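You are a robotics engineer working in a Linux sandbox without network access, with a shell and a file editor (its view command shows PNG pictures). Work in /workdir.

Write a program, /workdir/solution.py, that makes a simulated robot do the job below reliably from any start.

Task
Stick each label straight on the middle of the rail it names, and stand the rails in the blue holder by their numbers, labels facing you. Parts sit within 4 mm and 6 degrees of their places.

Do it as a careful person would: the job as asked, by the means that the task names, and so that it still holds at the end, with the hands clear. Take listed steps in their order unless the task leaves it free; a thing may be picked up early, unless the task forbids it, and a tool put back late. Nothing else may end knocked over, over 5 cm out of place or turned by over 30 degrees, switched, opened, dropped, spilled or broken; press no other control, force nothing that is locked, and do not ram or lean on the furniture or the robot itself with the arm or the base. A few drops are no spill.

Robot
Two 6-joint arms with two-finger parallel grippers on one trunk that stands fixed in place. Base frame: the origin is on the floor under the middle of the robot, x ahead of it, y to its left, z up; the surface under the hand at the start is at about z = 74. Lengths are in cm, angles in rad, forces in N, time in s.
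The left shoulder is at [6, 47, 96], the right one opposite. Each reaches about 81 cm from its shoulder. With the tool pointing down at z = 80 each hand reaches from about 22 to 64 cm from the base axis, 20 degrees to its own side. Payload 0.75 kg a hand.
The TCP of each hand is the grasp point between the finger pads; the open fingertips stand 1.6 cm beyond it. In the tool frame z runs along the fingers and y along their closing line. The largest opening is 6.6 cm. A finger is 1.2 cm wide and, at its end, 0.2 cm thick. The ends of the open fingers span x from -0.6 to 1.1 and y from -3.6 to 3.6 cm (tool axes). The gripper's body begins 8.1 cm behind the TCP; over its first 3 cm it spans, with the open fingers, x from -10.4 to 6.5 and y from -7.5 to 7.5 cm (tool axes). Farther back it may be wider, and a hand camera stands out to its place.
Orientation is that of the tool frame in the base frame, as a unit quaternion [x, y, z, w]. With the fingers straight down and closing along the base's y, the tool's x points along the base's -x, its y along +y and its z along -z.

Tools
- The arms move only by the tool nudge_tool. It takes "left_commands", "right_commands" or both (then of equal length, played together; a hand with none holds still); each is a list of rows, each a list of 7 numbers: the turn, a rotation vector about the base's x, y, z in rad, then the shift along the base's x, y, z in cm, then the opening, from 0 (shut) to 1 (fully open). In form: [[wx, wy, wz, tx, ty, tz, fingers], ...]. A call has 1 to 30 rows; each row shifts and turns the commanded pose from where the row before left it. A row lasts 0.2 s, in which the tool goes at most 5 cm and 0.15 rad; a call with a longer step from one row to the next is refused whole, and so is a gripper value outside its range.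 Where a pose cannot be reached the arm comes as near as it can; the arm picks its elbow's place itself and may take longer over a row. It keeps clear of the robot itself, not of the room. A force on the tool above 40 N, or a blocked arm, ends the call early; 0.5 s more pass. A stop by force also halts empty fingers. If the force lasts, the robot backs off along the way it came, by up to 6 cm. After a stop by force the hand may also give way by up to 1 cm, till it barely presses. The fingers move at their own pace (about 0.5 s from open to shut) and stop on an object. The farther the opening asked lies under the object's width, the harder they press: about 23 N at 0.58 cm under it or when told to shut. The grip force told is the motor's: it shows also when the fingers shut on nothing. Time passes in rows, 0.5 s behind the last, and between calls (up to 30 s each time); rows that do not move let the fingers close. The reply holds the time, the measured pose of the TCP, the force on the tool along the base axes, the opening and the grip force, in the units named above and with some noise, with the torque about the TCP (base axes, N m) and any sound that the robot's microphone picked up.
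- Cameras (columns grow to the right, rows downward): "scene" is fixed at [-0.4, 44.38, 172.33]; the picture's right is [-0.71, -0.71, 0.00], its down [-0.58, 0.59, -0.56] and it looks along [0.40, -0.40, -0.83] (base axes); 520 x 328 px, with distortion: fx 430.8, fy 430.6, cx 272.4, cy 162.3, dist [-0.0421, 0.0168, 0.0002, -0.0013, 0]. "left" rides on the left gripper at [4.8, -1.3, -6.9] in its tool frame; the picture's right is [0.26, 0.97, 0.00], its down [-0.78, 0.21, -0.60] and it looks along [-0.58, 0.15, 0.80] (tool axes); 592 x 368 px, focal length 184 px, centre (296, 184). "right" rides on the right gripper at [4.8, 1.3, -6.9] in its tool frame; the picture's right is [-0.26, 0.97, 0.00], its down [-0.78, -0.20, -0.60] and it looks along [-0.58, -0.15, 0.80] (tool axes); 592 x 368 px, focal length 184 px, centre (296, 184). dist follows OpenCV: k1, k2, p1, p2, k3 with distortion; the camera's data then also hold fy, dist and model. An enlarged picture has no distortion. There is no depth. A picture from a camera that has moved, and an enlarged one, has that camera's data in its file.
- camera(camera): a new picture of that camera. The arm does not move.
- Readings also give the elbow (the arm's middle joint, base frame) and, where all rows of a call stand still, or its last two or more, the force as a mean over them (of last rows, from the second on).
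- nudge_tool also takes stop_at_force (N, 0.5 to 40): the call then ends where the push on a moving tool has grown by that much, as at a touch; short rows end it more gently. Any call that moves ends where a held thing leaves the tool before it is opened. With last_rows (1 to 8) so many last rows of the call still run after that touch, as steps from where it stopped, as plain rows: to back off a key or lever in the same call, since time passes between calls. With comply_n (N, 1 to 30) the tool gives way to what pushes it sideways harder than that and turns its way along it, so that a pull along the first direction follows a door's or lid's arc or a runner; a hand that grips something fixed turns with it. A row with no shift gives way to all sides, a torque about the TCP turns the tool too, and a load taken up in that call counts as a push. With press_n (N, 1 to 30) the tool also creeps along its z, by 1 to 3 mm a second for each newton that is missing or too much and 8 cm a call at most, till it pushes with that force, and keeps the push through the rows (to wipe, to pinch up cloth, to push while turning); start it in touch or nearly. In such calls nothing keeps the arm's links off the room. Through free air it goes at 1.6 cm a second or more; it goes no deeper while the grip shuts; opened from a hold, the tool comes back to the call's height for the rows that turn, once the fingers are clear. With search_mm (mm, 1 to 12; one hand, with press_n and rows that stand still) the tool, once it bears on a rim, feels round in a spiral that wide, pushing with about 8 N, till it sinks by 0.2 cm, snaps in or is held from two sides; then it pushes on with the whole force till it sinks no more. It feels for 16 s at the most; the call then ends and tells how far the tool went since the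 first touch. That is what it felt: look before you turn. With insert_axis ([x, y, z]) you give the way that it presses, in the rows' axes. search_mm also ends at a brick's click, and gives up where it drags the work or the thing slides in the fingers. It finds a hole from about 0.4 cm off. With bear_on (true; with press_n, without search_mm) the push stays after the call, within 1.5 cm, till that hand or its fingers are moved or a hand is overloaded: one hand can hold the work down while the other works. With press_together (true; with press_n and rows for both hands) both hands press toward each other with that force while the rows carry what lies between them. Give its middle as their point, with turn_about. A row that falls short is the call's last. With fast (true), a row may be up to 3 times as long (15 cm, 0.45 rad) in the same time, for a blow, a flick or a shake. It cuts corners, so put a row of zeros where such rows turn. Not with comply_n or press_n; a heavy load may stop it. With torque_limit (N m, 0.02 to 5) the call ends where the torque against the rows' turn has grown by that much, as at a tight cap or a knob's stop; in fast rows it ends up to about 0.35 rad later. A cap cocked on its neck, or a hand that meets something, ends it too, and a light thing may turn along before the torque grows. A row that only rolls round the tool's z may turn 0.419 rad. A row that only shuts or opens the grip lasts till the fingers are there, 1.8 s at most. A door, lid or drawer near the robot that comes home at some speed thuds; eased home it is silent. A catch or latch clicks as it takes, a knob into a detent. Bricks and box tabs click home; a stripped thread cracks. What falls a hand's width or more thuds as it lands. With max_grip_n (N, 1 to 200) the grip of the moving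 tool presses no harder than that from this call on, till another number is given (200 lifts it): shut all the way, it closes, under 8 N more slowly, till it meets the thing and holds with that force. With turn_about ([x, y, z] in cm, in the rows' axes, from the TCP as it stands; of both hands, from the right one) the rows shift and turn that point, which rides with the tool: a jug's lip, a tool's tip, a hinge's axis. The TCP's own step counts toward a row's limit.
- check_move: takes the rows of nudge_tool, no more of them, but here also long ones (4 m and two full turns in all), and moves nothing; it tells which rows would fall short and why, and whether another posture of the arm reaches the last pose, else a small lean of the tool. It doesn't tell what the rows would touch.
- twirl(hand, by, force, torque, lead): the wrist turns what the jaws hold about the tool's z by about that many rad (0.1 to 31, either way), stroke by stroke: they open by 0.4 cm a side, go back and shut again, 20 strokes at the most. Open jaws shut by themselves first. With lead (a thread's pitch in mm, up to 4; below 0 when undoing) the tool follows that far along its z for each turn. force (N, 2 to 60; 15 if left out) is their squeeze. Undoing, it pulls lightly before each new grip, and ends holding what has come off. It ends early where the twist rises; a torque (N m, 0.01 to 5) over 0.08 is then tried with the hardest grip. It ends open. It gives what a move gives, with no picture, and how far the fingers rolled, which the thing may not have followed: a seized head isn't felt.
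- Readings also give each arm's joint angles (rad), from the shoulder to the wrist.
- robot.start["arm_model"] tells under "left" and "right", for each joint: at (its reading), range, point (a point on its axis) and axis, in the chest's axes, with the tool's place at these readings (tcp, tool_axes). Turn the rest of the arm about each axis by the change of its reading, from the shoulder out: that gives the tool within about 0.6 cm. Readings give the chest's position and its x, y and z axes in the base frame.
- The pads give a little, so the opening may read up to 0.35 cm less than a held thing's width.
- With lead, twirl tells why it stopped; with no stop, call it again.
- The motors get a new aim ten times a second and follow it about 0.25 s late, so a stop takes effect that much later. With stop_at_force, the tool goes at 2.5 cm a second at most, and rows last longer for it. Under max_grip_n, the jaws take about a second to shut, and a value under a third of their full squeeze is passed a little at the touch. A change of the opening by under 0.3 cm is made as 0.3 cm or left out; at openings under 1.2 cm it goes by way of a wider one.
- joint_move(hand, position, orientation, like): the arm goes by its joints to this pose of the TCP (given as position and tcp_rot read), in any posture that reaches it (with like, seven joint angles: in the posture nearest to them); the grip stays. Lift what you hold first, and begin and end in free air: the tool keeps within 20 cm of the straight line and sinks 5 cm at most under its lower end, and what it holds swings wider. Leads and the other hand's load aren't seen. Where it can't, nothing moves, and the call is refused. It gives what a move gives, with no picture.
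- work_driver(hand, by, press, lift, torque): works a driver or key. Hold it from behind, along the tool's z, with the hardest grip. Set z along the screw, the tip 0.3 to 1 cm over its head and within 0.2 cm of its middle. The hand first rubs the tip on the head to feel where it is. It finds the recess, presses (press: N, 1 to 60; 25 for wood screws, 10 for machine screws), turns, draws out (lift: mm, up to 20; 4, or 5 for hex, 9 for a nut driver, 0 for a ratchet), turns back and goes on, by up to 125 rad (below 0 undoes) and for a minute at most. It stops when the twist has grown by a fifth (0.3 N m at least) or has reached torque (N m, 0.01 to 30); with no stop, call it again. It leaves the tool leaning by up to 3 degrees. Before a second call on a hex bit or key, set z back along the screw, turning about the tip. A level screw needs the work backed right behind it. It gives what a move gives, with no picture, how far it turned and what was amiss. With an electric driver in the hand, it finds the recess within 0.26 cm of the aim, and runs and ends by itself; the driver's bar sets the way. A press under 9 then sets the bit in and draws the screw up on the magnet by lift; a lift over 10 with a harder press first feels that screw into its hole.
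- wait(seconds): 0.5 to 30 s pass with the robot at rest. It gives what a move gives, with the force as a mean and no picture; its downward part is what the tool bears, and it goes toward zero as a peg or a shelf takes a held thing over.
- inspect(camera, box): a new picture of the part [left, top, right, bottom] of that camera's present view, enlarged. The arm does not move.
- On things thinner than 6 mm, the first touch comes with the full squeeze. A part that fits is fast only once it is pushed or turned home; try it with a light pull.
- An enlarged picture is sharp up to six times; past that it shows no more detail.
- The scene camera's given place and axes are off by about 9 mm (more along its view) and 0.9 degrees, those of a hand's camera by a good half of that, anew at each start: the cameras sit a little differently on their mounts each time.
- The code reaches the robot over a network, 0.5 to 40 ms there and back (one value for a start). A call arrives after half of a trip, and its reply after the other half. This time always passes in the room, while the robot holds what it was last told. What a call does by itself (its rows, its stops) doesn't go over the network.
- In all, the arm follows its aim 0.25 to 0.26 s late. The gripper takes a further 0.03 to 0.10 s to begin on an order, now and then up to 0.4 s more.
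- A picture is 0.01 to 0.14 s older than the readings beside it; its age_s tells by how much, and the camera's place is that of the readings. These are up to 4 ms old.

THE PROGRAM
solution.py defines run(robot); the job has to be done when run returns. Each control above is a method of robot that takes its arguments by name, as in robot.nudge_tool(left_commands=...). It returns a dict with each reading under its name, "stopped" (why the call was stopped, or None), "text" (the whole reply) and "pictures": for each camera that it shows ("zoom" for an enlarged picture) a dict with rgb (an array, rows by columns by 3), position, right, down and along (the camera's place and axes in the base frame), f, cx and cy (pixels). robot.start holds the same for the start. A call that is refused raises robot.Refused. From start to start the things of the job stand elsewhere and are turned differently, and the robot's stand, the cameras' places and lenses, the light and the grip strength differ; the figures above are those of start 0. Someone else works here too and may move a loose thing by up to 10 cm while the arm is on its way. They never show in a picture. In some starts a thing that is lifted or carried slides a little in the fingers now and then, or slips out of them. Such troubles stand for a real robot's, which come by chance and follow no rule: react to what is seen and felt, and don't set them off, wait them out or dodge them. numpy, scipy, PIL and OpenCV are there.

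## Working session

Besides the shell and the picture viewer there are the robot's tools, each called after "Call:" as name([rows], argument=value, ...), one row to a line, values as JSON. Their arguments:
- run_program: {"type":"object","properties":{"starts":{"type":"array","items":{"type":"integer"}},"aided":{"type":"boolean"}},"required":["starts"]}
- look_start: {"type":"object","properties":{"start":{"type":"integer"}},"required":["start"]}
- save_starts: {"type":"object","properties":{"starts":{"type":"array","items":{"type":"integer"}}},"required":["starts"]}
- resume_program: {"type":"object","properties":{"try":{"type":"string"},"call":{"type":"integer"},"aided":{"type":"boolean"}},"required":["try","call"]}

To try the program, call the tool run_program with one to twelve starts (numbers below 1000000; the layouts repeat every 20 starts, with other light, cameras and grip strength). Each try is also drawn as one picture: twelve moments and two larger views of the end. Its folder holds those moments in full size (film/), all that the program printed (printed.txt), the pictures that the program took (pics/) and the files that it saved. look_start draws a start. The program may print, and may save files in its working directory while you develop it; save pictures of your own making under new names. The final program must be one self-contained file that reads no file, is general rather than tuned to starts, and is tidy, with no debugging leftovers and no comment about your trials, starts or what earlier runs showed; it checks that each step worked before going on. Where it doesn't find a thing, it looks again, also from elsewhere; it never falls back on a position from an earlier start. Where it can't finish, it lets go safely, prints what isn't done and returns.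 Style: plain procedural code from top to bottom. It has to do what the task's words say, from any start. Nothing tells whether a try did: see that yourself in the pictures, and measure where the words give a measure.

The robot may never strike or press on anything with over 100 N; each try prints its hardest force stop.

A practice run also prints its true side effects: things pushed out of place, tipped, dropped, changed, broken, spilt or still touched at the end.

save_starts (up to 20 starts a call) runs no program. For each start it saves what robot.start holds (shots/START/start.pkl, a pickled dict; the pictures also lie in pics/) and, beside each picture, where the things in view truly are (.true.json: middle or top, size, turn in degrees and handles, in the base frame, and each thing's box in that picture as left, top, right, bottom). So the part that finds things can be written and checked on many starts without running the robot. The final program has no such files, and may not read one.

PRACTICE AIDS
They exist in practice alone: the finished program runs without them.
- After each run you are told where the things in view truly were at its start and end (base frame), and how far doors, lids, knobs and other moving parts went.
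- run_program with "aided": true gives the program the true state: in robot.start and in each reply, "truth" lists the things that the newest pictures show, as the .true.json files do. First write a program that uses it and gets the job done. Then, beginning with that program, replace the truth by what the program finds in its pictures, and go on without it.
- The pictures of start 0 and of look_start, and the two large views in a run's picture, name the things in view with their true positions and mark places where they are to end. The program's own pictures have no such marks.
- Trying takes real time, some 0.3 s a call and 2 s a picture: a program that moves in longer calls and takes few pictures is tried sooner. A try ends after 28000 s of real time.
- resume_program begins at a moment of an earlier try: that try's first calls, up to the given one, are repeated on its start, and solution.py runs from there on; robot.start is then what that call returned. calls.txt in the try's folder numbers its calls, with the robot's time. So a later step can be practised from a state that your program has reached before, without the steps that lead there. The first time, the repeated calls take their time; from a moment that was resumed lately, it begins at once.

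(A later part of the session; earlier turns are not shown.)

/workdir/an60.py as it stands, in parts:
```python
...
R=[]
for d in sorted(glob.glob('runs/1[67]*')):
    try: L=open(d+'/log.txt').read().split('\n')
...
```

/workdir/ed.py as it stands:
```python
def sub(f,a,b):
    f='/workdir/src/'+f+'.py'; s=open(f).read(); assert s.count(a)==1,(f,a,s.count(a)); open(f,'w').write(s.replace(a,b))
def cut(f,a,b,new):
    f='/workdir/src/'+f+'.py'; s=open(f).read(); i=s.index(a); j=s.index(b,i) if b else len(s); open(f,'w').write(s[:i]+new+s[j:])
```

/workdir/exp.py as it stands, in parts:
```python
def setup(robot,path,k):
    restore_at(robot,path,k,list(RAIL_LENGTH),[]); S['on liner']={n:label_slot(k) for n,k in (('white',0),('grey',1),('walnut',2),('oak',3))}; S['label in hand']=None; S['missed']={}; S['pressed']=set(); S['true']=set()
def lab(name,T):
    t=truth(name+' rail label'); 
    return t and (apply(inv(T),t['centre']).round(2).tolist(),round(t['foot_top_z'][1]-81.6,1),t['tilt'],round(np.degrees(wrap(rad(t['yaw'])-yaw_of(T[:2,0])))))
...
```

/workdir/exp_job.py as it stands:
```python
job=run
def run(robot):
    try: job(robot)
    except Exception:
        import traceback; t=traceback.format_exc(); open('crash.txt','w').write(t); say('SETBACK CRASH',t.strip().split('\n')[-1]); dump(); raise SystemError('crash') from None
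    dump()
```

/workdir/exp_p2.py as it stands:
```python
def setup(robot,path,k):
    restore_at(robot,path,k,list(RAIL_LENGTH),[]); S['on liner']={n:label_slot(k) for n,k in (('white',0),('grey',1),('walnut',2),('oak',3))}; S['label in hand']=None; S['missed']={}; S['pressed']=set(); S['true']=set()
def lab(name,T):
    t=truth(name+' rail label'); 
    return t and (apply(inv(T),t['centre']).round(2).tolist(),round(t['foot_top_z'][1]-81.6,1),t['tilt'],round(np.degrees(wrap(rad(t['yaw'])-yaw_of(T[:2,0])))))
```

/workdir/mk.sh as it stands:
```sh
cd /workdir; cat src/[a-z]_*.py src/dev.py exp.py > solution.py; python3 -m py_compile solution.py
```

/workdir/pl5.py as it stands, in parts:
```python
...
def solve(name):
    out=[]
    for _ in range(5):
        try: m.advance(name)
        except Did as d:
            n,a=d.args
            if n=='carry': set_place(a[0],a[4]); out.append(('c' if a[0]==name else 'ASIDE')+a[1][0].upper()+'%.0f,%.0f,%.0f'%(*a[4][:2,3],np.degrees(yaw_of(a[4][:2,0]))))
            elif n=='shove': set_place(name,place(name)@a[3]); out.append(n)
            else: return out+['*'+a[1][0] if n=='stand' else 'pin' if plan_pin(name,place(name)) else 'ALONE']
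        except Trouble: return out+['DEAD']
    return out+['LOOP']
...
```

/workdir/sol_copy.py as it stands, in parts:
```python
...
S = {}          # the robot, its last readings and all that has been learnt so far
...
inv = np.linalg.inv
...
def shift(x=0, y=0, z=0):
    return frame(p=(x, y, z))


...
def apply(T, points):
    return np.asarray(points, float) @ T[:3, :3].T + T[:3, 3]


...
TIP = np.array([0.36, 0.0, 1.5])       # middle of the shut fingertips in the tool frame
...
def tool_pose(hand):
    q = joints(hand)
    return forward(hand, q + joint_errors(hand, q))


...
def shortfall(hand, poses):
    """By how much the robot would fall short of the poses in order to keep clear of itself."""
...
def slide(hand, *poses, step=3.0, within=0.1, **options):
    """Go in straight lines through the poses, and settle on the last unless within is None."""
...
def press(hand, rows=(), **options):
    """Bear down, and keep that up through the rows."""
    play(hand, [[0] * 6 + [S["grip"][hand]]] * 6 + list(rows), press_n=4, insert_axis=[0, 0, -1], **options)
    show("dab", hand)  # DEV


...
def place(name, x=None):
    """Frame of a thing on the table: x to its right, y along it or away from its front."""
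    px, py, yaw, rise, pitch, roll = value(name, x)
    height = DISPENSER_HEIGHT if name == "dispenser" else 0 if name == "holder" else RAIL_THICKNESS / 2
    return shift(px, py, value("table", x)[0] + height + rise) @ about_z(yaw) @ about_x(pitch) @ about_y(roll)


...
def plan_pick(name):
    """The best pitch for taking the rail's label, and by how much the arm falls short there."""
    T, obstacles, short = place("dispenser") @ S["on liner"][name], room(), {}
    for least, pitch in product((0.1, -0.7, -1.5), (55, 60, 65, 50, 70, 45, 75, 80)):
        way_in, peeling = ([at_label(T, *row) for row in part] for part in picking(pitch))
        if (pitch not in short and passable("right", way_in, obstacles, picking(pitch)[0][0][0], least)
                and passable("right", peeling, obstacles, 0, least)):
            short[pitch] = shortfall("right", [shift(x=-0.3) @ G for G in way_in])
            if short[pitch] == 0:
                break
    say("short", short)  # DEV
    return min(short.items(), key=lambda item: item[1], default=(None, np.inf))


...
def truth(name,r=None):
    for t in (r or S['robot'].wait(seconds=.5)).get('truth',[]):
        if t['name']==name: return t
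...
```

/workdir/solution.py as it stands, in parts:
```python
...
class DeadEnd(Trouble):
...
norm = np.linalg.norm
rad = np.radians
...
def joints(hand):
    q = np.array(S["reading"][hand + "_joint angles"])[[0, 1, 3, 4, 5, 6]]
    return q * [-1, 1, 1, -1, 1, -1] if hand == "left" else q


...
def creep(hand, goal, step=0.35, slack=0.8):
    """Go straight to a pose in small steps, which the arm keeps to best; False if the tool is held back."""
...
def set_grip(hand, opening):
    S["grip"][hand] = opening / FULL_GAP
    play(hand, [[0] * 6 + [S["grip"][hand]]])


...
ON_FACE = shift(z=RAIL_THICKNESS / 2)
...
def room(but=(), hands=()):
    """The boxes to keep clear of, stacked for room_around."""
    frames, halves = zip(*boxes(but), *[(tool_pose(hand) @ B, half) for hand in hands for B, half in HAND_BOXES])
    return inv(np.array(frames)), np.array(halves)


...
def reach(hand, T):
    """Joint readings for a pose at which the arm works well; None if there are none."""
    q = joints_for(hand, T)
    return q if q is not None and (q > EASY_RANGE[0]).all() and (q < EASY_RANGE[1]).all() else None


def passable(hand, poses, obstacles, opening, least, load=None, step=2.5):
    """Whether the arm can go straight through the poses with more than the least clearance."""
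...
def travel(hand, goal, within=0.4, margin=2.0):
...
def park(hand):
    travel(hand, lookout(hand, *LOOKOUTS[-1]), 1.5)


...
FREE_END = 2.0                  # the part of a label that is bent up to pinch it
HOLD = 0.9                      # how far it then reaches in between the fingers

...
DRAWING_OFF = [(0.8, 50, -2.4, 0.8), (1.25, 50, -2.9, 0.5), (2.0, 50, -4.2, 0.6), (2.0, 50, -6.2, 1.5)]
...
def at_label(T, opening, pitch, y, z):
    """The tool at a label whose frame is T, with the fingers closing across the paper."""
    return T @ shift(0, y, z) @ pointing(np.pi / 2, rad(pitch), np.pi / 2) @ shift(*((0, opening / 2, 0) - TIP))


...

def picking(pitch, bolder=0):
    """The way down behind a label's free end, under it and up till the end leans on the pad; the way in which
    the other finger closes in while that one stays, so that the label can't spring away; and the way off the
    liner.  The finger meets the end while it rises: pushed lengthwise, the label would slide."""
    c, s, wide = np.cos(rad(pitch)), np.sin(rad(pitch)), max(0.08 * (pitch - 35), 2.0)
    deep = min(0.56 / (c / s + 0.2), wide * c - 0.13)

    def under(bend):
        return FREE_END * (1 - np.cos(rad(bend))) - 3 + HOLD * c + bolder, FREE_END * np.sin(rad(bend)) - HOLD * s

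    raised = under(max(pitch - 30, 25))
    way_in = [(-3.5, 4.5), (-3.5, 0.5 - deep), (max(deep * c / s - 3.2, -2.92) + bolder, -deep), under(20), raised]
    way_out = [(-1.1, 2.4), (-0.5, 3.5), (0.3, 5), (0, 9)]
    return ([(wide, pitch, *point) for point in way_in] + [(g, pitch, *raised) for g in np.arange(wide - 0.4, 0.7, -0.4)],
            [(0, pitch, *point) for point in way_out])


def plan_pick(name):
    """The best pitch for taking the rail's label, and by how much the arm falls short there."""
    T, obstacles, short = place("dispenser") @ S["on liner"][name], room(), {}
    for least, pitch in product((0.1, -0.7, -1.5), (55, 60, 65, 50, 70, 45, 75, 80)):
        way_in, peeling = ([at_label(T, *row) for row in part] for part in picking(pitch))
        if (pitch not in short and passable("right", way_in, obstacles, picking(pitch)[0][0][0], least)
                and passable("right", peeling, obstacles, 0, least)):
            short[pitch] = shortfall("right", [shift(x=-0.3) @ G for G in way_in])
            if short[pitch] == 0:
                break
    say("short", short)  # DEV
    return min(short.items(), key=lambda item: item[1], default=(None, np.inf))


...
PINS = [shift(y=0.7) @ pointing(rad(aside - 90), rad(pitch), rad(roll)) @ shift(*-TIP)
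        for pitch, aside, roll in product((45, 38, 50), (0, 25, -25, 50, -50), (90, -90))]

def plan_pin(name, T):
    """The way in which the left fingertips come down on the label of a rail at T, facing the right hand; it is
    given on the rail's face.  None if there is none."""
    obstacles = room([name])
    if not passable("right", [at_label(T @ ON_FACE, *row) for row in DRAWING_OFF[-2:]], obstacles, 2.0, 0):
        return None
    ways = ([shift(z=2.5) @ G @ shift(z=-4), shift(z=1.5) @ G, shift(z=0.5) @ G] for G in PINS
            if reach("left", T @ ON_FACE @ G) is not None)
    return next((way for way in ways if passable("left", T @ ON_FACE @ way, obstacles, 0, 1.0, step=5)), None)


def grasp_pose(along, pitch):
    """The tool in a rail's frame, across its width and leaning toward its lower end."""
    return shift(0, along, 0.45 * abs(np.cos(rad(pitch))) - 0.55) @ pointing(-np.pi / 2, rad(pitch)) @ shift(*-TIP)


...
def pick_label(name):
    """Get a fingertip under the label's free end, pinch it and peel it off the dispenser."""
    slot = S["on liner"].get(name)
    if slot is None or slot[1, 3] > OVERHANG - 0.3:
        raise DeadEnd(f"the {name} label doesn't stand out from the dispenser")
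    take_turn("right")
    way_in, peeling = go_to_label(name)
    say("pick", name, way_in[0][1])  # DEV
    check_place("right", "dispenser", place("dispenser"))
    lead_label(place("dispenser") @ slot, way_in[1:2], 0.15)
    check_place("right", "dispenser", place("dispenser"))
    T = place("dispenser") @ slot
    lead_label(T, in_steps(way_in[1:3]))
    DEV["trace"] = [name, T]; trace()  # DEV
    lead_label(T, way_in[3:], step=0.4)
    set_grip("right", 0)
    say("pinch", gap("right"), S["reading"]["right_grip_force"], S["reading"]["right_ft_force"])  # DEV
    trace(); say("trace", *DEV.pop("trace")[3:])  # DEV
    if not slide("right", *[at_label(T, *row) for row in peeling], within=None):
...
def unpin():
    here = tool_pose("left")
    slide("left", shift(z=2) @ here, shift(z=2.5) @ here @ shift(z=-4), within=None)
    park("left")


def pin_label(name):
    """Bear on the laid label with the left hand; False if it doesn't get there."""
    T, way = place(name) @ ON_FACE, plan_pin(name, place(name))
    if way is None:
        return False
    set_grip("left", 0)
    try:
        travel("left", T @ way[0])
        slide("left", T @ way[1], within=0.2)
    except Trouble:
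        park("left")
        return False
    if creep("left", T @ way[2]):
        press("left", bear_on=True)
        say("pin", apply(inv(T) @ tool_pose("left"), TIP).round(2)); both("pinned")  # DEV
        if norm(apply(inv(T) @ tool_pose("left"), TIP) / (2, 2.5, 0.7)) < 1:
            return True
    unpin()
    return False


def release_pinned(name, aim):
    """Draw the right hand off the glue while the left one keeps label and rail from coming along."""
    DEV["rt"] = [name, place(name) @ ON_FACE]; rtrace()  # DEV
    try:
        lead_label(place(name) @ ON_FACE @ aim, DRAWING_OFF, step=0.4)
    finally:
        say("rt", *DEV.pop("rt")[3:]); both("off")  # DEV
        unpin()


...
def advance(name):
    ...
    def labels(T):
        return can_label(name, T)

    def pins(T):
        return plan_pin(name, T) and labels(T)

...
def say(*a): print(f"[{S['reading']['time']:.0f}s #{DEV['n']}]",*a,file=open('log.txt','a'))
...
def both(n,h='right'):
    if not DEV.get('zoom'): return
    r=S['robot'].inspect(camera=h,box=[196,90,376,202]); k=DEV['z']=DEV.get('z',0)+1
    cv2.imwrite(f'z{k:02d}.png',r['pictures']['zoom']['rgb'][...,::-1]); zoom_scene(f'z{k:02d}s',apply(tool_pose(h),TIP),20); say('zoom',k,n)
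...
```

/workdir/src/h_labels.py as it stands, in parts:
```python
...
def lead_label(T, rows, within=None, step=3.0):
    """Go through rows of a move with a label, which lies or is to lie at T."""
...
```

```bash
cd /workdir && grep "\] pick\|\] depth\|SETBACK\|carry" runs/177_start268/log.txt | head -5; awk '$2>160 && $2<172' runs/177_start268/calls.txt | tr '\n' ';'; cat exp_p2.py - > exp.py <<'E'
def run(robot):
    setup(robot,'177_start268',26); name='grey'; T=place('dispenser')@S['on liner'][name]
    for goal in (3,0,4.5,1,2.5,0):
        y=lab(name,T)[0][1]
        lead_label(T,[(0,75,y+.4,2)],.15); lead_label(T,[(0,75,y+.4,z) for z in (1.2,.7,.3)]); print('over',lab(name,T))
        press('right',[[0,0,0,*(T[:3,1]*(goal-y)/10),0]]*10); print('dragged',lab(name,T),apply(inv(T)@tool_pose('right'),TIP),truth('part label dispenser')['centre'])
        slide('right',shift(z=2)@tool_pose('right'),within=None)
E
bash mk.sh
```

```text
[133s #23] pick grey 75
[147s #26] depth -5.77 [ 0.16 -0.15]
[147s #26] SETBACK the grey label stayed on the dispenser
[167s #26] pick grey 75
[186s #29] depth 0.81 [0.11 0.73]
88 162.0 s check_move;89 162.9 s nudge_tool;90 164.6 s nudge_tool;91 164.7 s check_move;92 165.4 s nudge_tool;93 166.7 s nudge_tool;94 166.7 s camera;95 168.0 s nudge_tool;96 168.7 s nudge_tool;97 169.4 s nudge_tool;98 169.4 s camera;99 170.5 s nudge_tool;100 171.2 s nudge_tool;
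```

```bash
cd /workdir && awk '$2>144 && $2<150' runs/177_start268/calls.txt | tr '\n' ';'
```

```text
80 144.8 s nudge_tool;81 145.8 s nudge_tool;82 147.3 s nudge_tool;83 147.3 s camera;84 148.3 s wait;85 148.9 s inspect;86 149.8 s nudge_tool;
```

Call:
resume_program(try="177_start268", call=83, aided=true)

```text
start 268: the program ran to its end; ended at 224 s after 70 calls; force stops 0; side effects: none; picture: runs/187_start268/film.png
truly, at the start (base frame, cm): walnut rail middle [42.6, 8.3, 74.9], turned -90.0 degrees; walnut rail label middle [37.1, -51.6, 81.6], turned -83.0 degrees; white rail middle [45.6, 32.9, 74.9], turned 18.0 degrees; white rail label middle [35.7, -39.7, 81.6], turned -83.0 degrees; oak rail middle [39.8, 15.8, 74.9], turned -88.0 degrees; oak rail label middle [37.8, -57.6, 81.6], turned -83.0 degrees; grey rail middle [29.9, -17.4, 74.9], turned 168.0 degrees; grey rail label middle [36.4, -45.7, 81.6], turned -83.0 degrees
truly, at the end (base frame, cm): walnut rail middle [42.6, 8.3, 74.9], turned -90.0 degrees; walnut rail label middle [37.1, -51.6, 81.6], turned -83.0 degrees; white rail middle [45.6, 32.9, 74.9], turned 18.0 degrees; white rail label middle [35.7, -39.7, 81.6], turned -83.0 degrees; oak rail middle [39.8, 15.8, 74.9], turned -88.0 degrees; oak rail label middle [37.8, -57.6, 81.6], turned -83.0 degrees; grey rail middle [29.9, -17.4, 74.9], turned 168.0 degrees; grey rail label middle [37.7, -45.6, 81.5], turned -84.0 degrees; part label dispenser middle [40.9, -48.2, 77.7], turned -83.0 degrees; label roll box middle [78.0, -59.0, 77.5], turned -85.0 degrees
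over ([-0.21, 1.84, 0.1], 0.2, 2, 0)
dragged ([-0.2, 1.94, -0.1], 0.0, 0, 0) [-0.033  2.899  0.061] [40.9, -48.2, 77.7]
over ([-0.2, 1.94, -0.1], 0.0, 0, 0)
dragged ([-0.21, 1.84, -0.1], 0.0, 0, 0) [-0.139  1.125  0.144] [40.9, -48.2, 77.7]
over ([-0.21, 1.84, -0.1], 0.0, 0, 0)
dragged ([-0.2, 1.94, -0.1], 0.0, 0, 0) [-0.009  4.333  0.102] [40.9, -48.2, 77.7]
over ([-0.2, 1.94, -0.1], 0.0, 0, 0)
dragged ([-0.2, 1.94, -0.1], 0.0, 0, 0) [0.034 2.035 0.087] [40.9, -48.2, 77.7]
over ([-0.2, 1.94, -0.1], 0.0, 0, 0)
dragged ([-0.2, 1.94, -0.1], 0.0, 0, 0) [-0.011  2.595  0.066] [40.9, -48.2, 77.7]
over ([-0.2, 1.94, -0.1], 0.0, 0, 0)
dragged ([-0.2, 1.94, -0.1], 0.0, 0, 0) [-0.092  1.314  0.101] [40.9, -48.2, 77.7]
```

```bash
cd /workdir && cat > an63.py <<'E'
exec(open('an60.py').read().split('rows=[]')[0].replace("runs/1[67]*",sys.argv[1] if 0 else __import__('sys').argv[1]))
rows=[];F=[]
for run,st,p,a in R:
    c,s=np.cos(np.radians(p)),np.sin(np.radians(p))
    imp=lambda e:p-np.degrees(np.arcsin(np.clip(((2-e[0]/100)*s-e[1]/100*c)/2,-1,1)))
    for j in range(0,len(a)-2):
        y,z,sh,top,t=a[j]; th=np.arcsin(np.clip((top/10)/2,0,1))
        if t>3 or sh/10-(1-np.cos(th))>.25: break
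        y2,z2,sh2,top2,t2=a[j+1]; th2=np.arcsin(np.clip(top2/20,0,1))
        bad=t2>3 or sh2/10-(1-np.cos(th2))>.25
        rows.append((p,j,p-imp(a[j]),p-np.degrees(th),bad))
r=np.array(rows)
for lo,hi in ((45,60),(65,80)):
  P=(r[:,0]>=lo)&(r[:,0]<=hi)
  print(lo,'by step',[f"{int(r[P&(r[:,1]==j),4].sum())}/{(P&(r[:,1]==j)).sum()}" for j in range(int(r[P,1].max())+1)])
  for k in (2,3):
    m=P&(r[:,1]>=2)
    print(lo,[f"{a}:{int(r[m&(r[:,k]>=a)&(r[:,k]<a+4),4].sum())}/{(m&(r[:,k]>=a)&(r[:,k]<a+4)).sum()}" for a in range(2,46,4)])
E
python3 an63.py 'runs/1[67]*'
```

```text
166 ['173', '177', '178', '179']
45 by step ['5/66', '7/61', '28/54', '1/26', '2/25']
45 ['2:0/0', '6:0/0', '10:0/0', '14:1/5', '18:1/8', '22:1/25', '26:7/32', '30:14/26', '34:5/7', '38:2/2', '42:0/0']
45 ['2:0/0', '6:0/0', '10:0/1', '14:0/3', '18:2/14', '22:2/20', '26:7/35', '30:11/20', '34:6/6', '38:3/3', '42:0/0']
65 by step ['6/98', '3/92', '12/89', '2/77', '1/75', '1/74', '3/60', '1/24', '0/2']
65 ['2:0/0', '6:0/0', '10:0/3', '14:1/9', '18:0/29', '22:2/96', '26:6/151', '30:8/85', '34:3/25', '38:0/3', '42:0/0']
65 ['2:0/0', '6:0/0', '10:0/3', '14:1/16', '18:2/52', '22:1/79', '26:2/140', '30:8/75', '34:6/32', '38:0/3', '42:0/1']
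```

```bash
cd /workdir && grep -n "held back" -B4 -A1 runs/179_start280/log.txt | cut -c1-150 | head -30; grep -h "\] pick" runs/17[3-9]*/log.txt | awk '{print $NF}' | sort -n | uniq -c | tr '\n' ';'
```

```text
324-[1012s #162] short {50: 1.2, 45: 2.7, 75: 0}
325-[1019s #162] short {50: 1.3, 45: 0}
326-[1036s #162] pick walnut 45
327-[1036s #163] check dispenser [ 0.08  0.03 -0.01] True
328:[1038s #163] SETBACK the right arm is held back
329-[1038s #163]   reading None [6.61, 1.96]
--
331-[1040s #163] short {50: 0.9, 45: 2.0, 75: 0}
332-[1056s #163] short {50: 1.0, 45: 0}
333-[1072s #163] pick walnut 45
334-[1072s #164] check dispenser [ 0.   -0.01  0.  ] True
335:[1075s #164] SETBACK the right arm is held back
336-[1075s #164]   reading None [6.61, 1.96]
--
338-[1078s #164] short {50: 0.9, 45: 2.0, 75: 0}
339-[1093s #164] short {50: 1.0, 45: 0}
340-[1110s #164] pick walnut 45
341-[1110s #165] check dispenser [-0.03 -0.01 -0.  ] True
342:[1112s #165] SETBACK the right arm is held back
343-[1112s #165]   reading None [6.61, 1.96]
--
345-[1114s #165] short {50: 0.7, 45: 2.0, 75: 0}
346-[1130s #165] short {50: 1.2, 45: 0}
347-[1146s #165] pick walnut 45
348-[1146s #166] check dispenser [-0.01  0.01  0.  ] True
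349:[1149s #166] SETBACK the right arm is held back
350-[1149s #166]   reading None [6.61, 1.96]
--
352-[1152s #166] short {50: 0.6, 45: 1.7, 75: 0}
353-[1167s #166] short {50: 1.2, 45: 0}
      5 45;     11 50;     50 55;      5 60;     18 65;     41 70;     39 75;      2 80;
```

```bash
cd /workdir && cat ed.py; grep -n '"tried"' src/*.py; cat > e2.py <<'E'
from ed import *
cut('f_plan','def picking(','def plan_pick(','''def picking(pitch, bolder=0):
    """The way down behind a label's free end, under it and up till the end leans on the pad; the way in which
    the other finger closes in while that one stays, so that the label can't spring away; and the way off the
    liner.  The finger follows the end's arc: pushed lengthwise, the label would come loose."""
    c, s, wide = np.cos(rad(pitch)), np.sin(rad(pitch)), max(0.08 * (pitch - 35), 2.0)
    deep = min(0.56 / (c / s + 0.2), wide * c - 0.13)

    def under(bend, hold):
        return FREE_END * (1 - np.cos(rad(bend))) - 3 + hold * c + bolder, FREE_END * np.sin(rad(bend)) - hold * s

    way_in = [(-3.5, 4.5), (-3.5, 0.5 - deep), (max(deep * c / s - 3.2, -2.92) + bolder, -deep)]
    way_in += [under(bend, 0.7) for bend in np.linspace(20, pitch - LEANING, 2 + (pitch > 60))]
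    closing = [(opening, pitch, *under(pitch - LEANING, HOLD)) for opening in np.arange(wide - 0.4, 0.7, -0.4)]
    way_out = [(-1.1, 2.4), (-0.5, 3.5), (0.3, 5), (0, 9)]
    return [(wide, pitch, *point) for point in way_in] + closing, [(0, pitch, *point) for point in way_out]


''')
sub('f_plan','HOLD = 0.9                      # how far it then reaches in between the fingers','''LEANING = 19                    # degrees between it and the pad, at which it slides freely
HOLD = 0.8                      # how far it then reaches in between the fingers''')
sub('f_plan','(55, 60, 65, 50, 70, 45, 75, 80)','(55, 60, 65, 50, 70, 75, 80)')
sub('f_plan','''        if (pitch not in short and passable("right", way_in, obstacles, picking(pitch)[0][0][0], least)
                and passable''','''        if (pitch not in short and (name, pitch) not in S["tried"]
                and passable("right", way_in, obstacles, picking(pitch)[0][0][0], least)
                and passable''')
cut('f_plan','def plan_pin(','def grasp_pose(','''def ways_to_pin(name, T, least=1.0):
    """The ways in which the left fingertips come down on the label of a rail at T, facing the right hand."""
    obstacles = room([name])
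    for G in T @ ON_FACE @ PINS:
        way = [shift(z=2.5) @ G @ shift(z=-4), shift(z=1.5) @ G, shift(z=0.5) @ G]
        if reach("left", G) is not None and passable("left", way, obstacles, 0, least, step=5):
            yield way


def can_pin(name, T):
    poses = [at_label(T @ ON_FACE, *row) for row in DRAWING_OFF[-2:]]
    return passable("right", poses, room([name]), 2.0, 0) and any(ways_to_pin(name, T))


''')
sub('i_job','return plan_pin(name, T) and labels(T)','return can_pin(name, T) and labels(T)')
cut('h_labels','def pin_label(','def release_pinned(','''def pin_label(name):
    """Bear on the laid label with the left hand; False if it doesn't get there in any way."""
    T = place(name) @ ON_FACE
    ways = [*ways_to_pin(name, place(name)), *ways_to_pin(name, place(name) @ shift(y=0.5), 0.3)]
    set_grip("left", 0)
    for way in ways[::len(ways) // 5 + 1]:
        try:
            travel("left", way[0])
            slide("left", way[1], within=0.2)
        except Trouble as t:
            say("SETBACK pin", t)  # DEV
            continue
        if creep("left", way[2]):
            press("left", bear_on=True)
            say("pin", apply(inv(T) @ tool_pose("left"), TIP).round(2)); both("pinned")  # DEV
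            if norm(apply(inv(T) @ tool_pose("left"), TIP) / (2, 2.5, 0.7)) < 1:
                return True
        say("SETBACK pin", len(ways), apply(inv(T) @ tool_pose("left"), TIP).round(2), joints("left"), S["reading"]["text"][-300:])  # DEV
        unpin()
    park("left")
    return False


''')
sub('h_labels','''    lead_label(place("dispenser") @ slot, way_in[1:2], 0.15)
''','''    S["tried"].add((name, way_in[0][1]))
    lead_label(place("dispenser") @ slot, way_in[1:2], 0.15)
    S["tried"].remove((name, way_in[0][1]))             # only a pitch at which the arm is held back is given up
''')
E
python3 e2.py; grep -n "def carry" -A40 src/g_rails.py | head -60; cp exp_job.py exp.py; bash mk.sh; grep -n "plan_pin" solution.py
```

```text
def sub(f,a,b):
    f='/workdir/src/'+f+'.py'; s=open(f).read(); assert s.count(a)==1,(f,a,s.count(a)); open(f,'w').write(s.replace(a,b))
def cut(f,a,b,new):
    f='/workdir/src/'+f+'.py'; s=open(f).read(); i=s.index(a); j=s.index(b,i) if b else len(s); open(f,'w').write(s[:i]+new+s[j:])
src/c_things.py:304:    S.update({key: set() for key in ("lost", "fallen", "tried", "pressed", "true")})
src/f_plan.py:203:        if space > 1.2 and (name, x, y) not in S["tried"]:
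src/g_rails.py:122:    S["tried"].add((name, *np.round(goal[:2, 3])))
114:def carry(name, hand, G, lift, goal):
115-    planned = place(name)
116-    take(hand, name, G)
117-    S["way"] += [place(name) @ inv(planned) @ T for T in lift]
118-    haul(hand, name, S["way"][1:])
119-    check_held(hand, name)
120-    travel(hand, UP @ goal @ G)
121-    put_down(hand, name, goal)
122-    S["tried"].add((name, *np.round(goal[:2, 3])))
123-
124-
125-def shove(name, hand, G, way):
126-    """Push a rail along the table, out of a tight spot."""
127-    planned = place(name)
128-    take_turn(hand)
129-    set_grip(hand, 4)
130-    travel(hand, UP @ planned @ G)
131-    check_place(hand, name, planned)
132-    set_grip(hand, 0)
133-    T = place(name)
134-    if creep(hand, T @ G):
135-        creep(hand, T @ way @ shift(*0.8 * unit(way[:3, 3])) @ G, 0.7)
136-        set_place(name, T @ way, (0.7, 0.7, 0.1))
137-    slide(hand, UP @ tool_pose(hand), within=None)
138-    set_grip(hand, 4)
139-    check_place(hand, name, T @ way)
140-
141-
142-def sight_over_holder(hand, name):
143-    """Measure the held rail and the holder; False if the holder doesn't show."""
144-    view = check_held(hand, name, FINGER_BOX)
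145-    seen = refine(mask_held(view, name), "holder")
146-    if not seen:
147-        doubt("holder")
148-        seen = refine(mask_held(look(hand), name), "holder")
149-    say("end", apply(inv(over_pocket(name, 0) @ shift(y=-RAIL_LENGTH[name] / 2)) @ pose(name), (0, -RAIL_LENGTH[name] / 2, 0)).round(2), S["reading"][hand + "_ft_force"])  # DEV
150-    return seen
151-
152-
153-def insert(hand, name):
154-    """Line the rail up over its pocket and lower it; where it catches on the rim, lift it and try
```

```bash
cd /workdir && sed -n 296,312p src/c_things.py; cat > e2.py <<'E'
from ed import *
sub('f_plan','''        if (pitch not in short and (name, pitch) not in S["tried"]
                and passable("right", way_in, obstacles, picking(pitch)[0][0][0], least)
                and passable''','''        if (pitch not in short and passable("right", way_in, obstacles, picking(pitch)[0][0][0], least)
                and passable''')
sub('f_plan','''            short[pitch] = shortfall("right", [shift(x=-0.3) @ G for G in way_in])
''','''            short[pitch] = shortfall("right", shift(x=-0.3) @ way_in) + 0.2 * ((name, pitch) in S["held back"])
''')
sub('h_labels','''    S["tried"].add((name, way_in[0][1]))
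    lead_label(place("dispenser") @ slot, way_in[1:2], 0.15)
    S["tried"].remove((name, way_in[0][1]))             # only a pitch at which the arm is held back is given up
''','''    try:
        lead_label(place("dispenser") @ slot, way_in[1:2], 0.15)
    except Trouble:
        S["held back"].add((name, way_in[0][1]))
        raise
''')
sub('c_things','("lost", "fallen", "tried", "pressed", "true")','("lost", "fallen", "tried", "held back", "pressed", "true")')
E
python3 e2.py; bash mk.sh; sed -i "s/'pin' if plan_pin/'pin' if can_pin/" pl5.py; cp solution.py sol_copy.py; timeout 300 python3 pl5.py 0
```

```text
    return (S["where"].get(name) == "table" and refine(view, name)) or discover(view, name)


def begin(robot):
    S.clear()
    S.update({"robot": robot, "reading": robot.start, "x": np.zeros(0), "P": np.zeros((0, 0)),
              "on liner": {k: label_slot(k) for k in range(4)}, "label in hand": None, "working": None, "pushed": 0,
              "to clutter": np.where(GRID[..., 0] < 50, 50 - GRID[..., 0], 0)})
    S.update({key: set() for key in ("lost", "fallen", "tried", "pressed", "true")})
    S.update({key: {} for key in ("index", "grip", "lead", "mount", "where", "merit", "on rail", "missed", "table tones")})
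    add_unknown("table", [74.0], [0.15])
    for hand in HANDS:
        S["grip"][hand], S["lead"][hand] = 1.0, np.zeros(6)
        S["mount"][hand] = inv(forward(hand, joints(hand))) @ camera_frame(robot.start["pictures"][hand])
        S["table tones"][hand] = np.array([4.7, 0.1, 0.1])
        add_unknown(hand, np.zeros(8), [0.008, 0.012, 0.012, 0.03, 0.025, 0.05, 0.004, 0.006])
        add_unknown(hand + " camera", np.zeros(6), [0.3, 0.3, 0.7, 0.008, 0.008, 0.008])
0 | pin cR28,-9,180 *r 6s | cL26,-3,15 pin cR26,-9,180 *r 9s | ASIDEL26,21,0 cL26,-12,-0 pin cR28,-3,0 *l 22s | cL26,-12,-0 pin cR28,-3,0 *l 15s
```

Call:
run_program(starts=[301,302,304,305,306,307,309,310,311,316,319,320], aided=true)

```text
start 301: the program ran to its end; ended at 1262 s after 1108 calls; force stops 0; side effects: none; picture: runs/188_start301/film.png
truly, at the start (base frame, cm): walnut rail middle [38.5, -2.7, 74.9], turned -75.0 degrees; walnut rail label middle [25.1, -53.8, 81.6], turned -116.0 degrees; white rail middle [42.3, 23.5, 74.9], turned 79.0 degrees; white rail label middle [30.2, -43.0, 81.6], turned -116.0 degrees; oak rail middle [32.8, 8.7, 74.9], turned -95.0 degrees; oak rail label middle [22.5, -59.2, 81.6], turned -116.0 degrees; grey rail middle [26.2, -26.7, 74.9], turned -3.0 degrees; grey rail label middle [27.6, -48.4, 81.6], turned -116.0 degrees
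truly, at the end (base frame, cm): walnut rail middle [41.9, -12.3, 86.8], turned -90.0 degrees; walnut rail label middle [41.0, -12.3, 86.9], turned -90.0 degrees; white rail middle [41.9, -19.5, 85.3], turned 90.0 degrees; white rail label middle [41.0, -19.5, 85.3], turned -90.0 degrees; oak rail middle [41.9, -26.6, 83.8], turned -90.0 degrees; oak rail label middle [41.0, -26.6, 83.9], turned -90.0 degrees; grey rail middle [42.0, -33.8, 82.3], turned -90.0 degrees; grey rail label middle [41.1, -34.0, 82.3], turned -90.0 degrees; part label dispenser middle [33.9, -54.9, 77.7], turned -122.0 degrees

start 302: the program ran to its end; ended at 1181 s after 974 calls; force stops 0; side effects: none; picture: runs/188_start302/film.png
truly, at the start (base frame, cm): walnut rail middle [41.0, -0.6, 74.9], turned 93.0 degrees; walnut rail label middle [46.7, -60.6, 81.6], turned -82.0 degrees; white rail middle [43.7, 20.8, 74.9], turned -125.0 degrees; white rail label middle [45.0, -48.8, 81.6], turned -82.0 degrees; oak rail middle [36.8, 8.1, 74.9], turned -89.0 degrees; oak rail label middle [47.5, -66.6, 81.6], turned -82.0 degrees; grey rail middle [29.0, -24.1, 74.9], turned -93.0 degrees; grey rail label middle [45.8, -54.7, 81.6], turned -82.0 degrees
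truly, at the end (base frame, cm): walnut rail middle [47.0, -12.3, 86.8], turned 90.0 degrees; walnut rail label middle [46.1, -12.3, 87.0], turned -90.0 degrees; white rail middle [47.0, -19.4, 85.3], turned -90.0 degrees; white rail label middle [46.1, -19.2, 85.4], turned -90.0 degrees; oak rail middle [46.9, -26.7, 83.8], turned -90.0 degrees; oak rail label middle [46.0, -26.6, 83.7], turned -90.0 degrees; grey rail middle [47.0, -33.7, 82.3], turned -90.0 degrees; grey rail label middle [46.1, -33.8, 82.4], turned -90.0 degrees; part label dispenser middle [50.2, -57.1, 77.7], turned -82.0 degrees

start 304: the program ran to its end; ended at 1250 s after 1104 calls; force stops 0; side effects: none; picture: runs/188_start304/film.png
truly, at the start (base frame, cm): walnut rail middle [30.3, 8.8, 74.9], turned -97.0 degrees; walnut rail label middle [30.9, -50.4, 81.6], turned -96.0 degrees; white rail middle [34.3, 30.3, 74.9], turned -111.0 degrees; white rail label middle [32.2, -38.5, 81.6], turned -96.0 degrees; oak rail middle [31.5, 18.7, 74.9], turned -83.0 degrees; oak rail label middle [30.2, -56.4, 81.6], turned -96.0 degrees; grey rail middle [25.9, -14.2, 74.9], turned -102.0 degrees; grey rail label middle [31.5, -44.4, 81.6], turned -96.0 degrees; labelling leaflet middle [66.7, -17.1, 87.3], turned -91.0 degrees; part label dispenser middle [35.3, -47.9, 77.7], turned -96.0 degrees
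truly, at the end (base frame, cm): walnut rail middle [41.9, -2.1, 86.8], turned -90.0 degrees; walnut rail label middle [41.0, -2.1, 86.8], turned -90.0 degrees; white rail middle [42.0, -9.3, 85.3], turned -90.0 degrees; white rail label middle [41.1, -9.4, 85.4], turned -90.0 degrees; oak rail middle [42.1, -16.5, 83.8], turned -90.0 degrees; oak rail label middle [41.1, -16.5, 83.8], turned -90.0 degrees; grey rail middle [42.0, -23.9, 82.3], turned -90.0 degrees; grey rail label middle [41.1, -23.7, 82.4], turned -90.0 degrees; part label dispenser middle [35.1, -47.8, 77.7], turned -97.0 degrees

start 305: the program ran to its end; ended at 1152 s after 962 calls; force stops 0; side effects: none; picture: runs/188_start305/film.png
truly, at the start (base frame, cm): walnut rail middle [29.4, 9.4, 74.9], turned -88.0 degrees; walnut rail label middle [29.8, -47.3, 81.6], turned -83.0 degrees; white rail middle [42.6, 31.5, 74.9], turned -116.0 degrees; white rail label middle [28.5, -35.3, 81.6], turned -83.0 degrees; oak rail middle [23.7, 17.0, 74.9], turned -91.0 degrees; oak rail label middle [30.5, -53.2, 81.6], turned -83.0 degrees; grey rail middle [26.9, -15.8, 74.9], turned -60.0 degrees; grey rail label middle [29.1, -41.3, 81.6], turned -83.0 degrees; labelling leaflet middle [65.6, -10.5, 87.3], turned -80.0 degrees; part label dispenser middle [33.6, -43.8, 77.7], turned -83.0 degrees
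truly, at the end (base frame, cm): walnut rail middle [41.9, -2.1, 86.8], turned -90.0 degrees; walnut rail label middle [41.0, -2.3, 86.9], turned -90.0 degrees; white rail middle [42.0, -9.3, 85.3], turned -90.0 degrees; white rail label middle [41.1, -9.3, 85.5], turned -90.0 degrees; oak rail middle [42.0, -16.5, 83.8], turned -90.0 degrees; oak rail label middle [41.1, -16.5, 84.0], turned -90.0 degrees; grey rail middle [42.0, -23.9, 82.3], turned -90.0 degrees; grey rail label middle [41.0, -24.0, 82.3], turned -90.0 degrees; part label dispenser middle [33.5, -43.8, 77.7], turned -83.0 degrees

start 306: the program ran to its end; ended at 1069 s after 907 calls; force stops 0; side effects: none; picture: runs/188_start306/film.png
truly, at the start (base frame, cm): walnut rail middle [36.2, 4.8, 74.9], turned -90.0 degrees; walnut rail label middle [29.6, -52.8, 81.6], turned -85.0 degrees; white rail middle [36.4, 28.5, 74.9], turned -61.0 degrees; white rail label middle [28.5, -40.8, 81.6], turned -85.0 degrees; oak rail middle [37.9, 14.4, 74.9], turned -82.0 degrees; oak rail label middle [30.2, -58.8, 81.6], turned -85.0 degrees; grey rail middle [29.2, -8.7, 74.9], turned -91.0 degrees; grey rail label middle [29.1, -46.8, 81.6], turned -85.0 degrees; labelling leaflet middle [64.7, -21.1, 87.3], turned -89.0 degrees; ribbon box middle [75.0, 24.0, 76.5], turned -100.0 degrees
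truly, at the end (base frame, cm): walnut rail middle [42.1, -7.3, 86.8], turned -90.0 degrees; walnut rail label middle [41.2, -7.3, 86.8], turned -90.0 degrees; white rail middle [42.0, -14.3, 85.3], turned -90.0 degrees; white rail label middle [41.1, -14.3, 85.3], turned -90.0 degrees; oak rail middle [41.9, -21.7, 83.8], turned -90.0 degrees; oak rail label middle [41.0, -21.7, 83.8], turned -90.0 degrees; grey rail middle [42.0, -28.8, 82.3], turned -90.0 degrees; grey rail label middle [41.0, -28.8, 82.4], turned -90.0 degrees; part label dispenser middle [33.5, -49.4, 77.7], turned -85.0 degrees

start 307: the program ran to its end; ended at 1133 s after 943 calls; force stops 0; side effects: none; picture: runs/188_start307/film.png
truly, at the start (base frame, cm): walnut rail middle [42.7, -1.4, 74.9], turned -82.0 degrees; walnut rail label middle [47.3, -62.8, 81.6], turned -87.0 degrees; white rail middle [39.6, 23.9, 74.9], turned 5.0 degrees; white rail label middle [46.7, -50.8, 81.6], turned -87.0 degrees; oak rail middle [43.0, 7.5, 74.9], turned -90.0 degrees; oak rail label middle [47.6, -68.8, 81.6], turned -87.0 degrees; grey rail middle [32.5, -22.0, 74.9], turned 27.0 degrees; grey rail label middle [47.0, -56.8, 81.6], turned -87.0 degrees; labelling leaflet middle [76.0, -23.7, 87.3], turned -75.0 degrees
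truly, at the end (base frame, cm): walnut rail middle [52.0, -12.3, 86.8], turned -90.0 degrees; walnut rail label middle [51.0, -12.3, 86.9], turned -90.0 degrees; white rail middle [52.0, -19.5, 85.3], turned -90.0 degrees; white rail label middle [51.0, -19.4, 85.4], turned -90.0 degrees; oak rail middle [52.0, -26.5, 83.8], turned 90.0 degrees; oak rail label middle [51.1, -26.6, 83.9], turned -90.0 degrees; grey rail middle [52.0, -33.9, 82.3], turned -90.0 degrees; grey rail label middle [51.1, -33.9, 82.5], turned -90.0 degrees; part label dispenser middle [51.2, -59.6, 77.7], turned -87.0 degrees

start 309: the program ran to its end; ended at 2163 s after 1446 calls; force stops 1, the hardest at 40 N; side effects: none; picture: runs/188_start309/film.png
truly, at the start (base frame, cm): walnut rail middle [35.6, -5.7, 74.9], turned -87.0 degrees; walnut rail label middle [26.9, -59.0, 81.6], turned -107.0 degrees; white rail middle [47.4, 16.5, 74.9], turned 110.0 degrees; white rail label middle [30.4, -47.5, 81.6], turned -107.0 degrees; oak rail middle [31.7, 4.2, 74.9], turned -79.0 degrees; oak rail label middle [25.1, -64.7, 81.6], turned -107.0 degrees; grey rail middle [27.6, -31.6, 74.9], turned -37.0 degrees; grey rail label middle [28.6, -53.3, 81.6], turned -107.0 degrees; part label dispenser middle [31.7, -57.3, 77.7], turned -107.0 degrees; labelling leaflet middle [69.0, -22.5, 87.3], turned -94.0 degrees
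truly, at the end (base frame, cm): walnut rail middle [42.0, -17.3, 86.8], turned 90.0 degrees; walnut rail label middle [41.0, -17.0, 87.0], turned -90.0 degrees; white rail middle [42.0, -24.5, 85.3], turned 90.0 degrees; white rail label middle [41.1, -24.7, 85.5], turned -90.0 degrees; oak rail middle [20.5, -5.1, 74.9], turned 104.0 degrees; oak rail label middle [20.8, -5.7, 75.8], turned 106.0 degrees; grey rail middle [42.0, -38.9, 82.3], turned -90.0 degrees; grey rail label middle [41.1, -38.8, 82.5], turned -90.0 degrees; part label dispenser middle [31.7, -57.3, 77.7], turned -107.0 degrees
Not done: the label was not seen true on the middle of the oak rail.
Not done: the oak rail is not in the holder.

start 310: the program ran to its end; ended at 1612 s after 1302 calls; force stops 0; side effects: none; picture: runs/188_start310/film.png
truly, at the start (base frame, cm): walnut rail middle [33.3, 7.4, 74.9], turned -88.0 degrees; walnut rail label middle [29.7, -48.0, 81.6], turned -103.0 degrees; white rail middle [43.6, 34.0, 74.9], turned 35.0 degrees; white rail label middle [32.5, -36.3, 81.6], turned -103.0 degrees; oak rail middle [25.0, 15.9, 74.9], turned -90.0 degrees; oak rail label middle [28.3, -53.9, 81.6], turned -103.0 degrees; grey rail middle [27.4, -16.8, 74.9], turned 104.0 degrees; grey rail label middle [31.1, -42.2, 81.6], turned -103.0 degrees; labelling leaflet middle [63.3, -12.8, 87.3], turned -102.0 degrees
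truly, at the end (base frame, cm): walnut rail middle [42.0, -2.1, 86.8], turned -90.0 degrees; walnut rail label middle [41.1, -2.1, 86.8], turned -90.0 degrees; white rail middle [42.0, -9.5, 85.3], turned 90.0 degrees; white rail label middle [41.1, -9.5, 85.4], turned -90.0 degrees; oak rail middle [41.9, -16.7, 83.8], turned -90.0 degrees; oak rail label middle [41.0, -16.9, 83.8], turned -90.0 degrees; grey rail middle [42.0, -23.9, 82.3], turned 90.0 degrees; grey rail label middle [41.1, -23.9, 82.3], turned -90.0 degrees; part label dispenser middle [34.2, -46.0, 77.7], turned -104.0 degrees

start 311: the program ran to its end; ended at 1308 s after 1147 calls; force stops 0; side effects: none; picture: runs/188_start311/film.png
truly, at the start (base frame, cm): walnut rail middle [32.2, -9.0, 74.9], turned -81.0 degrees; walnut rail label middle [31.0, -59.3, 81.6], turned -56.0 degrees; white rail middle [43.7, 18.5, 74.9], turned -44.0 degrees; white rail label middle [24.3, -49.3, 81.6], turned -56.0 degrees; oak rail middle [34.2, 1.4, 74.9], turned -100.0 degrees; oak rail label middle [34.3, -64.3, 81.6], turned -56.0 degrees; grey rail middle [27.2, -31.7, 74.9], turned -27.0 degrees; grey rail label middle [27.7, -54.3, 81.6], turned -56.0 degrees; part label dispenser middle [32.8, -54.5, 77.7], turned -56.0 degrees; labelling leaflet middle [69.2, -27.3, 87.3], turned -87.0 degrees
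truly, at the end (base frame, cm): walnut rail middle [42.0, -17.2, 86.8], turned -90.0 degrees; walnut rail label middle [41.1, -17.3, 86.8], turned -90.0 degrees; white rail middle [42.0, -24.5, 85.3], turned -90.0 degrees; white rail label middle [41.1, -24.4, 85.4], turned -90.0 degrees; oak rail middle [42.0, -31.7, 83.8], turned -90.0 degrees; oak rail label middle [41.1, -31.8, 83.9], turned -90.0 degrees; grey rail middle [42.0, -38.9, 82.3], turned -90.0 degrees; grey rail label middle [41.1, -38.8, 82.3], turned -90.0 degrees; part label dispenser middle [35.9, -52.4, 77.7], turned -66.0 degrees

start 316: the program ran to its end; ended at 1025 s after 867 calls; force stops 0; side effects: none; picture: runs/188_start316/film.png
truly, at the start (base frame, cm): walnut rail middle [58.4, 13.7, 74.9], turned -86.0 degrees; walnut rail label middle [34.3, -45.8, 81.6], turned -82.0 degrees; white rail middle [37.7, 34.9, 74.9], turned -89.0 degrees; white rail label middle [32.6, -34.0, 81.6], turned -82.0 degrees; oak rail middle [33.9, 13.0, 74.9], turned -98.0 degrees; oak rail label middle [35.2, -51.8, 81.6], turned -82.0 degrees; grey rail middle [34.7, -19.8, 74.9], turned -96.0 degrees; grey rail label middle [33.5, -39.9, 81.6], turned -82.0 degrees; labelling leaflet middle [67.3, -20.5, 87.3], turned -72.0 degrees; part label dispenser middle [38.0, -42.3, 77.7], turned -82.0 degrees
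truly, at the end (base frame, cm): walnut rail middle [46.9, 2.9, 86.8], turned 90.0 degrees; walnut rail label middle [46.0, 2.9, 86.7], turned -90.0 degrees; white rail middle [47.1, -4.5, 85.3], turned -90.0 degrees; white rail label middle [46.1, -4.5, 85.3], turned -90.0 degrees; oak rail middle [46.9, -11.6, 83.8], turned -90.0 degrees; oak rail label middle [46.0, -11.7, 83.9], turned -90.0 degrees; grey rail middle [47.0, -18.9, 82.3], turned -90.0 degrees; grey rail label middle [46.1, -18.9, 82.4], turned -90.0 degrees; part label dispenser middle [37.9, -42.3, 77.7], turned -82.0 degrees

start 319: the program ran to its end; ended at 1165 s after 973 calls; force stops 0; side effects: none; picture: runs/188_start319/film.png
truly, at the start (base frame, cm): walnut rail middle [42.5, -0.7, 74.9], turned -94.0 degrees; walnut rail label middle [37.7, -57.9, 81.6], turned -65.0 degrees; white rail middle [45.5, 21.4, 74.9], turned 103.0 degrees; white rail label middle [32.6, -47.0, 81.6], turned -65.0 degrees; oak rail middle [38.1, 10.3, 74.9], turned -79.0 degrees; oak rail label middle [40.2, -63.3, 81.6], turned -65.0 degrees; grey rail middle [34.2, -15.6, 74.9], turned -130.0 degrees; grey rail label middle [35.1, -52.5, 81.6], turned -65.0 degrees
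truly, at the end (base frame, cm): walnut rail middle [52.0, -12.3, 86.8], turned -91.0 degrees; walnut rail label middle [51.1, -12.3, 86.8], turned -91.0 degrees; white rail middle [52.0, -19.5, 85.3], turned 90.0 degrees; white rail label middle [51.1, -19.5, 85.4], turned -90.0 degrees; oak rail middle [52.0, -26.7, 83.8], turned 90.0 degrees; oak rail label middle [51.0, -26.6, 83.8], turned -90.0 degrees; grey rail middle [52.0, -33.8, 82.3], turned 90.0 degrees; grey rail label middle [51.1, -33.8, 82.4], turned -90.0 degrees; part label dispenser middle [40.0, -53.5, 77.7], turned -65.0 degrees

start 320: the program ran to its end; ended at 1250 s after 1047 calls; force stops 0; side effects: none; picture: runs/188_start320/film.png
truly, at the start (base frame, cm): walnut rail middle [40.4, 14.3, 74.9], turned -93.0 degrees; walnut rail label middle [30.7, -40.0, 81.6], turned -115.0 degrees; white rail middle [49.1, 38.4, 74.9], turned -83.0 degrees; white rail label middle [35.8, -29.1, 81.6], turned -115.0 degrees; oak rail middle [37.3, 25.0, 74.9], turned -81.0 degrees; oak rail label middle [28.2, -45.4, 81.6], turned -115.0 degrees; grey rail middle [33.8, -11.0, 74.9], turned -5.0 degrees; grey rail label middle [33.3, -34.6, 81.6], turned -115.0 degrees; labelling leaflet middle [67.5, -6.6, 87.3], turned -85.0 degrees; part label dispenser middle [35.8, -39.0, 77.7], turned -115.0 degrees
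truly, at the end (base frame, cm): walnut rail middle [42.1, 2.9, 86.8], turned -90.0 degrees; walnut rail label middle [41.1, 2.8, 86.8], turned -90.0 degrees; white rail middle [42.1, -4.5, 85.3], turned -90.0 degrees; white rail label middle [41.1, -4.4, 85.3], turned -90.0 degrees; oak rail middle [42.0, -11.7, 83.8], turned -90.0 degrees; oak rail label middle [41.0, -11.6, 83.8], turned -90.0 degrees; grey rail middle [42.0, -18.8, 82.3], turned 90.0 degrees; grey rail label middle [41.1, -18.7, 82.4], turned -90.0 degrees; part label dispenser middle [35.6, -39.0, 77.7], turned -116.0 degrees
```

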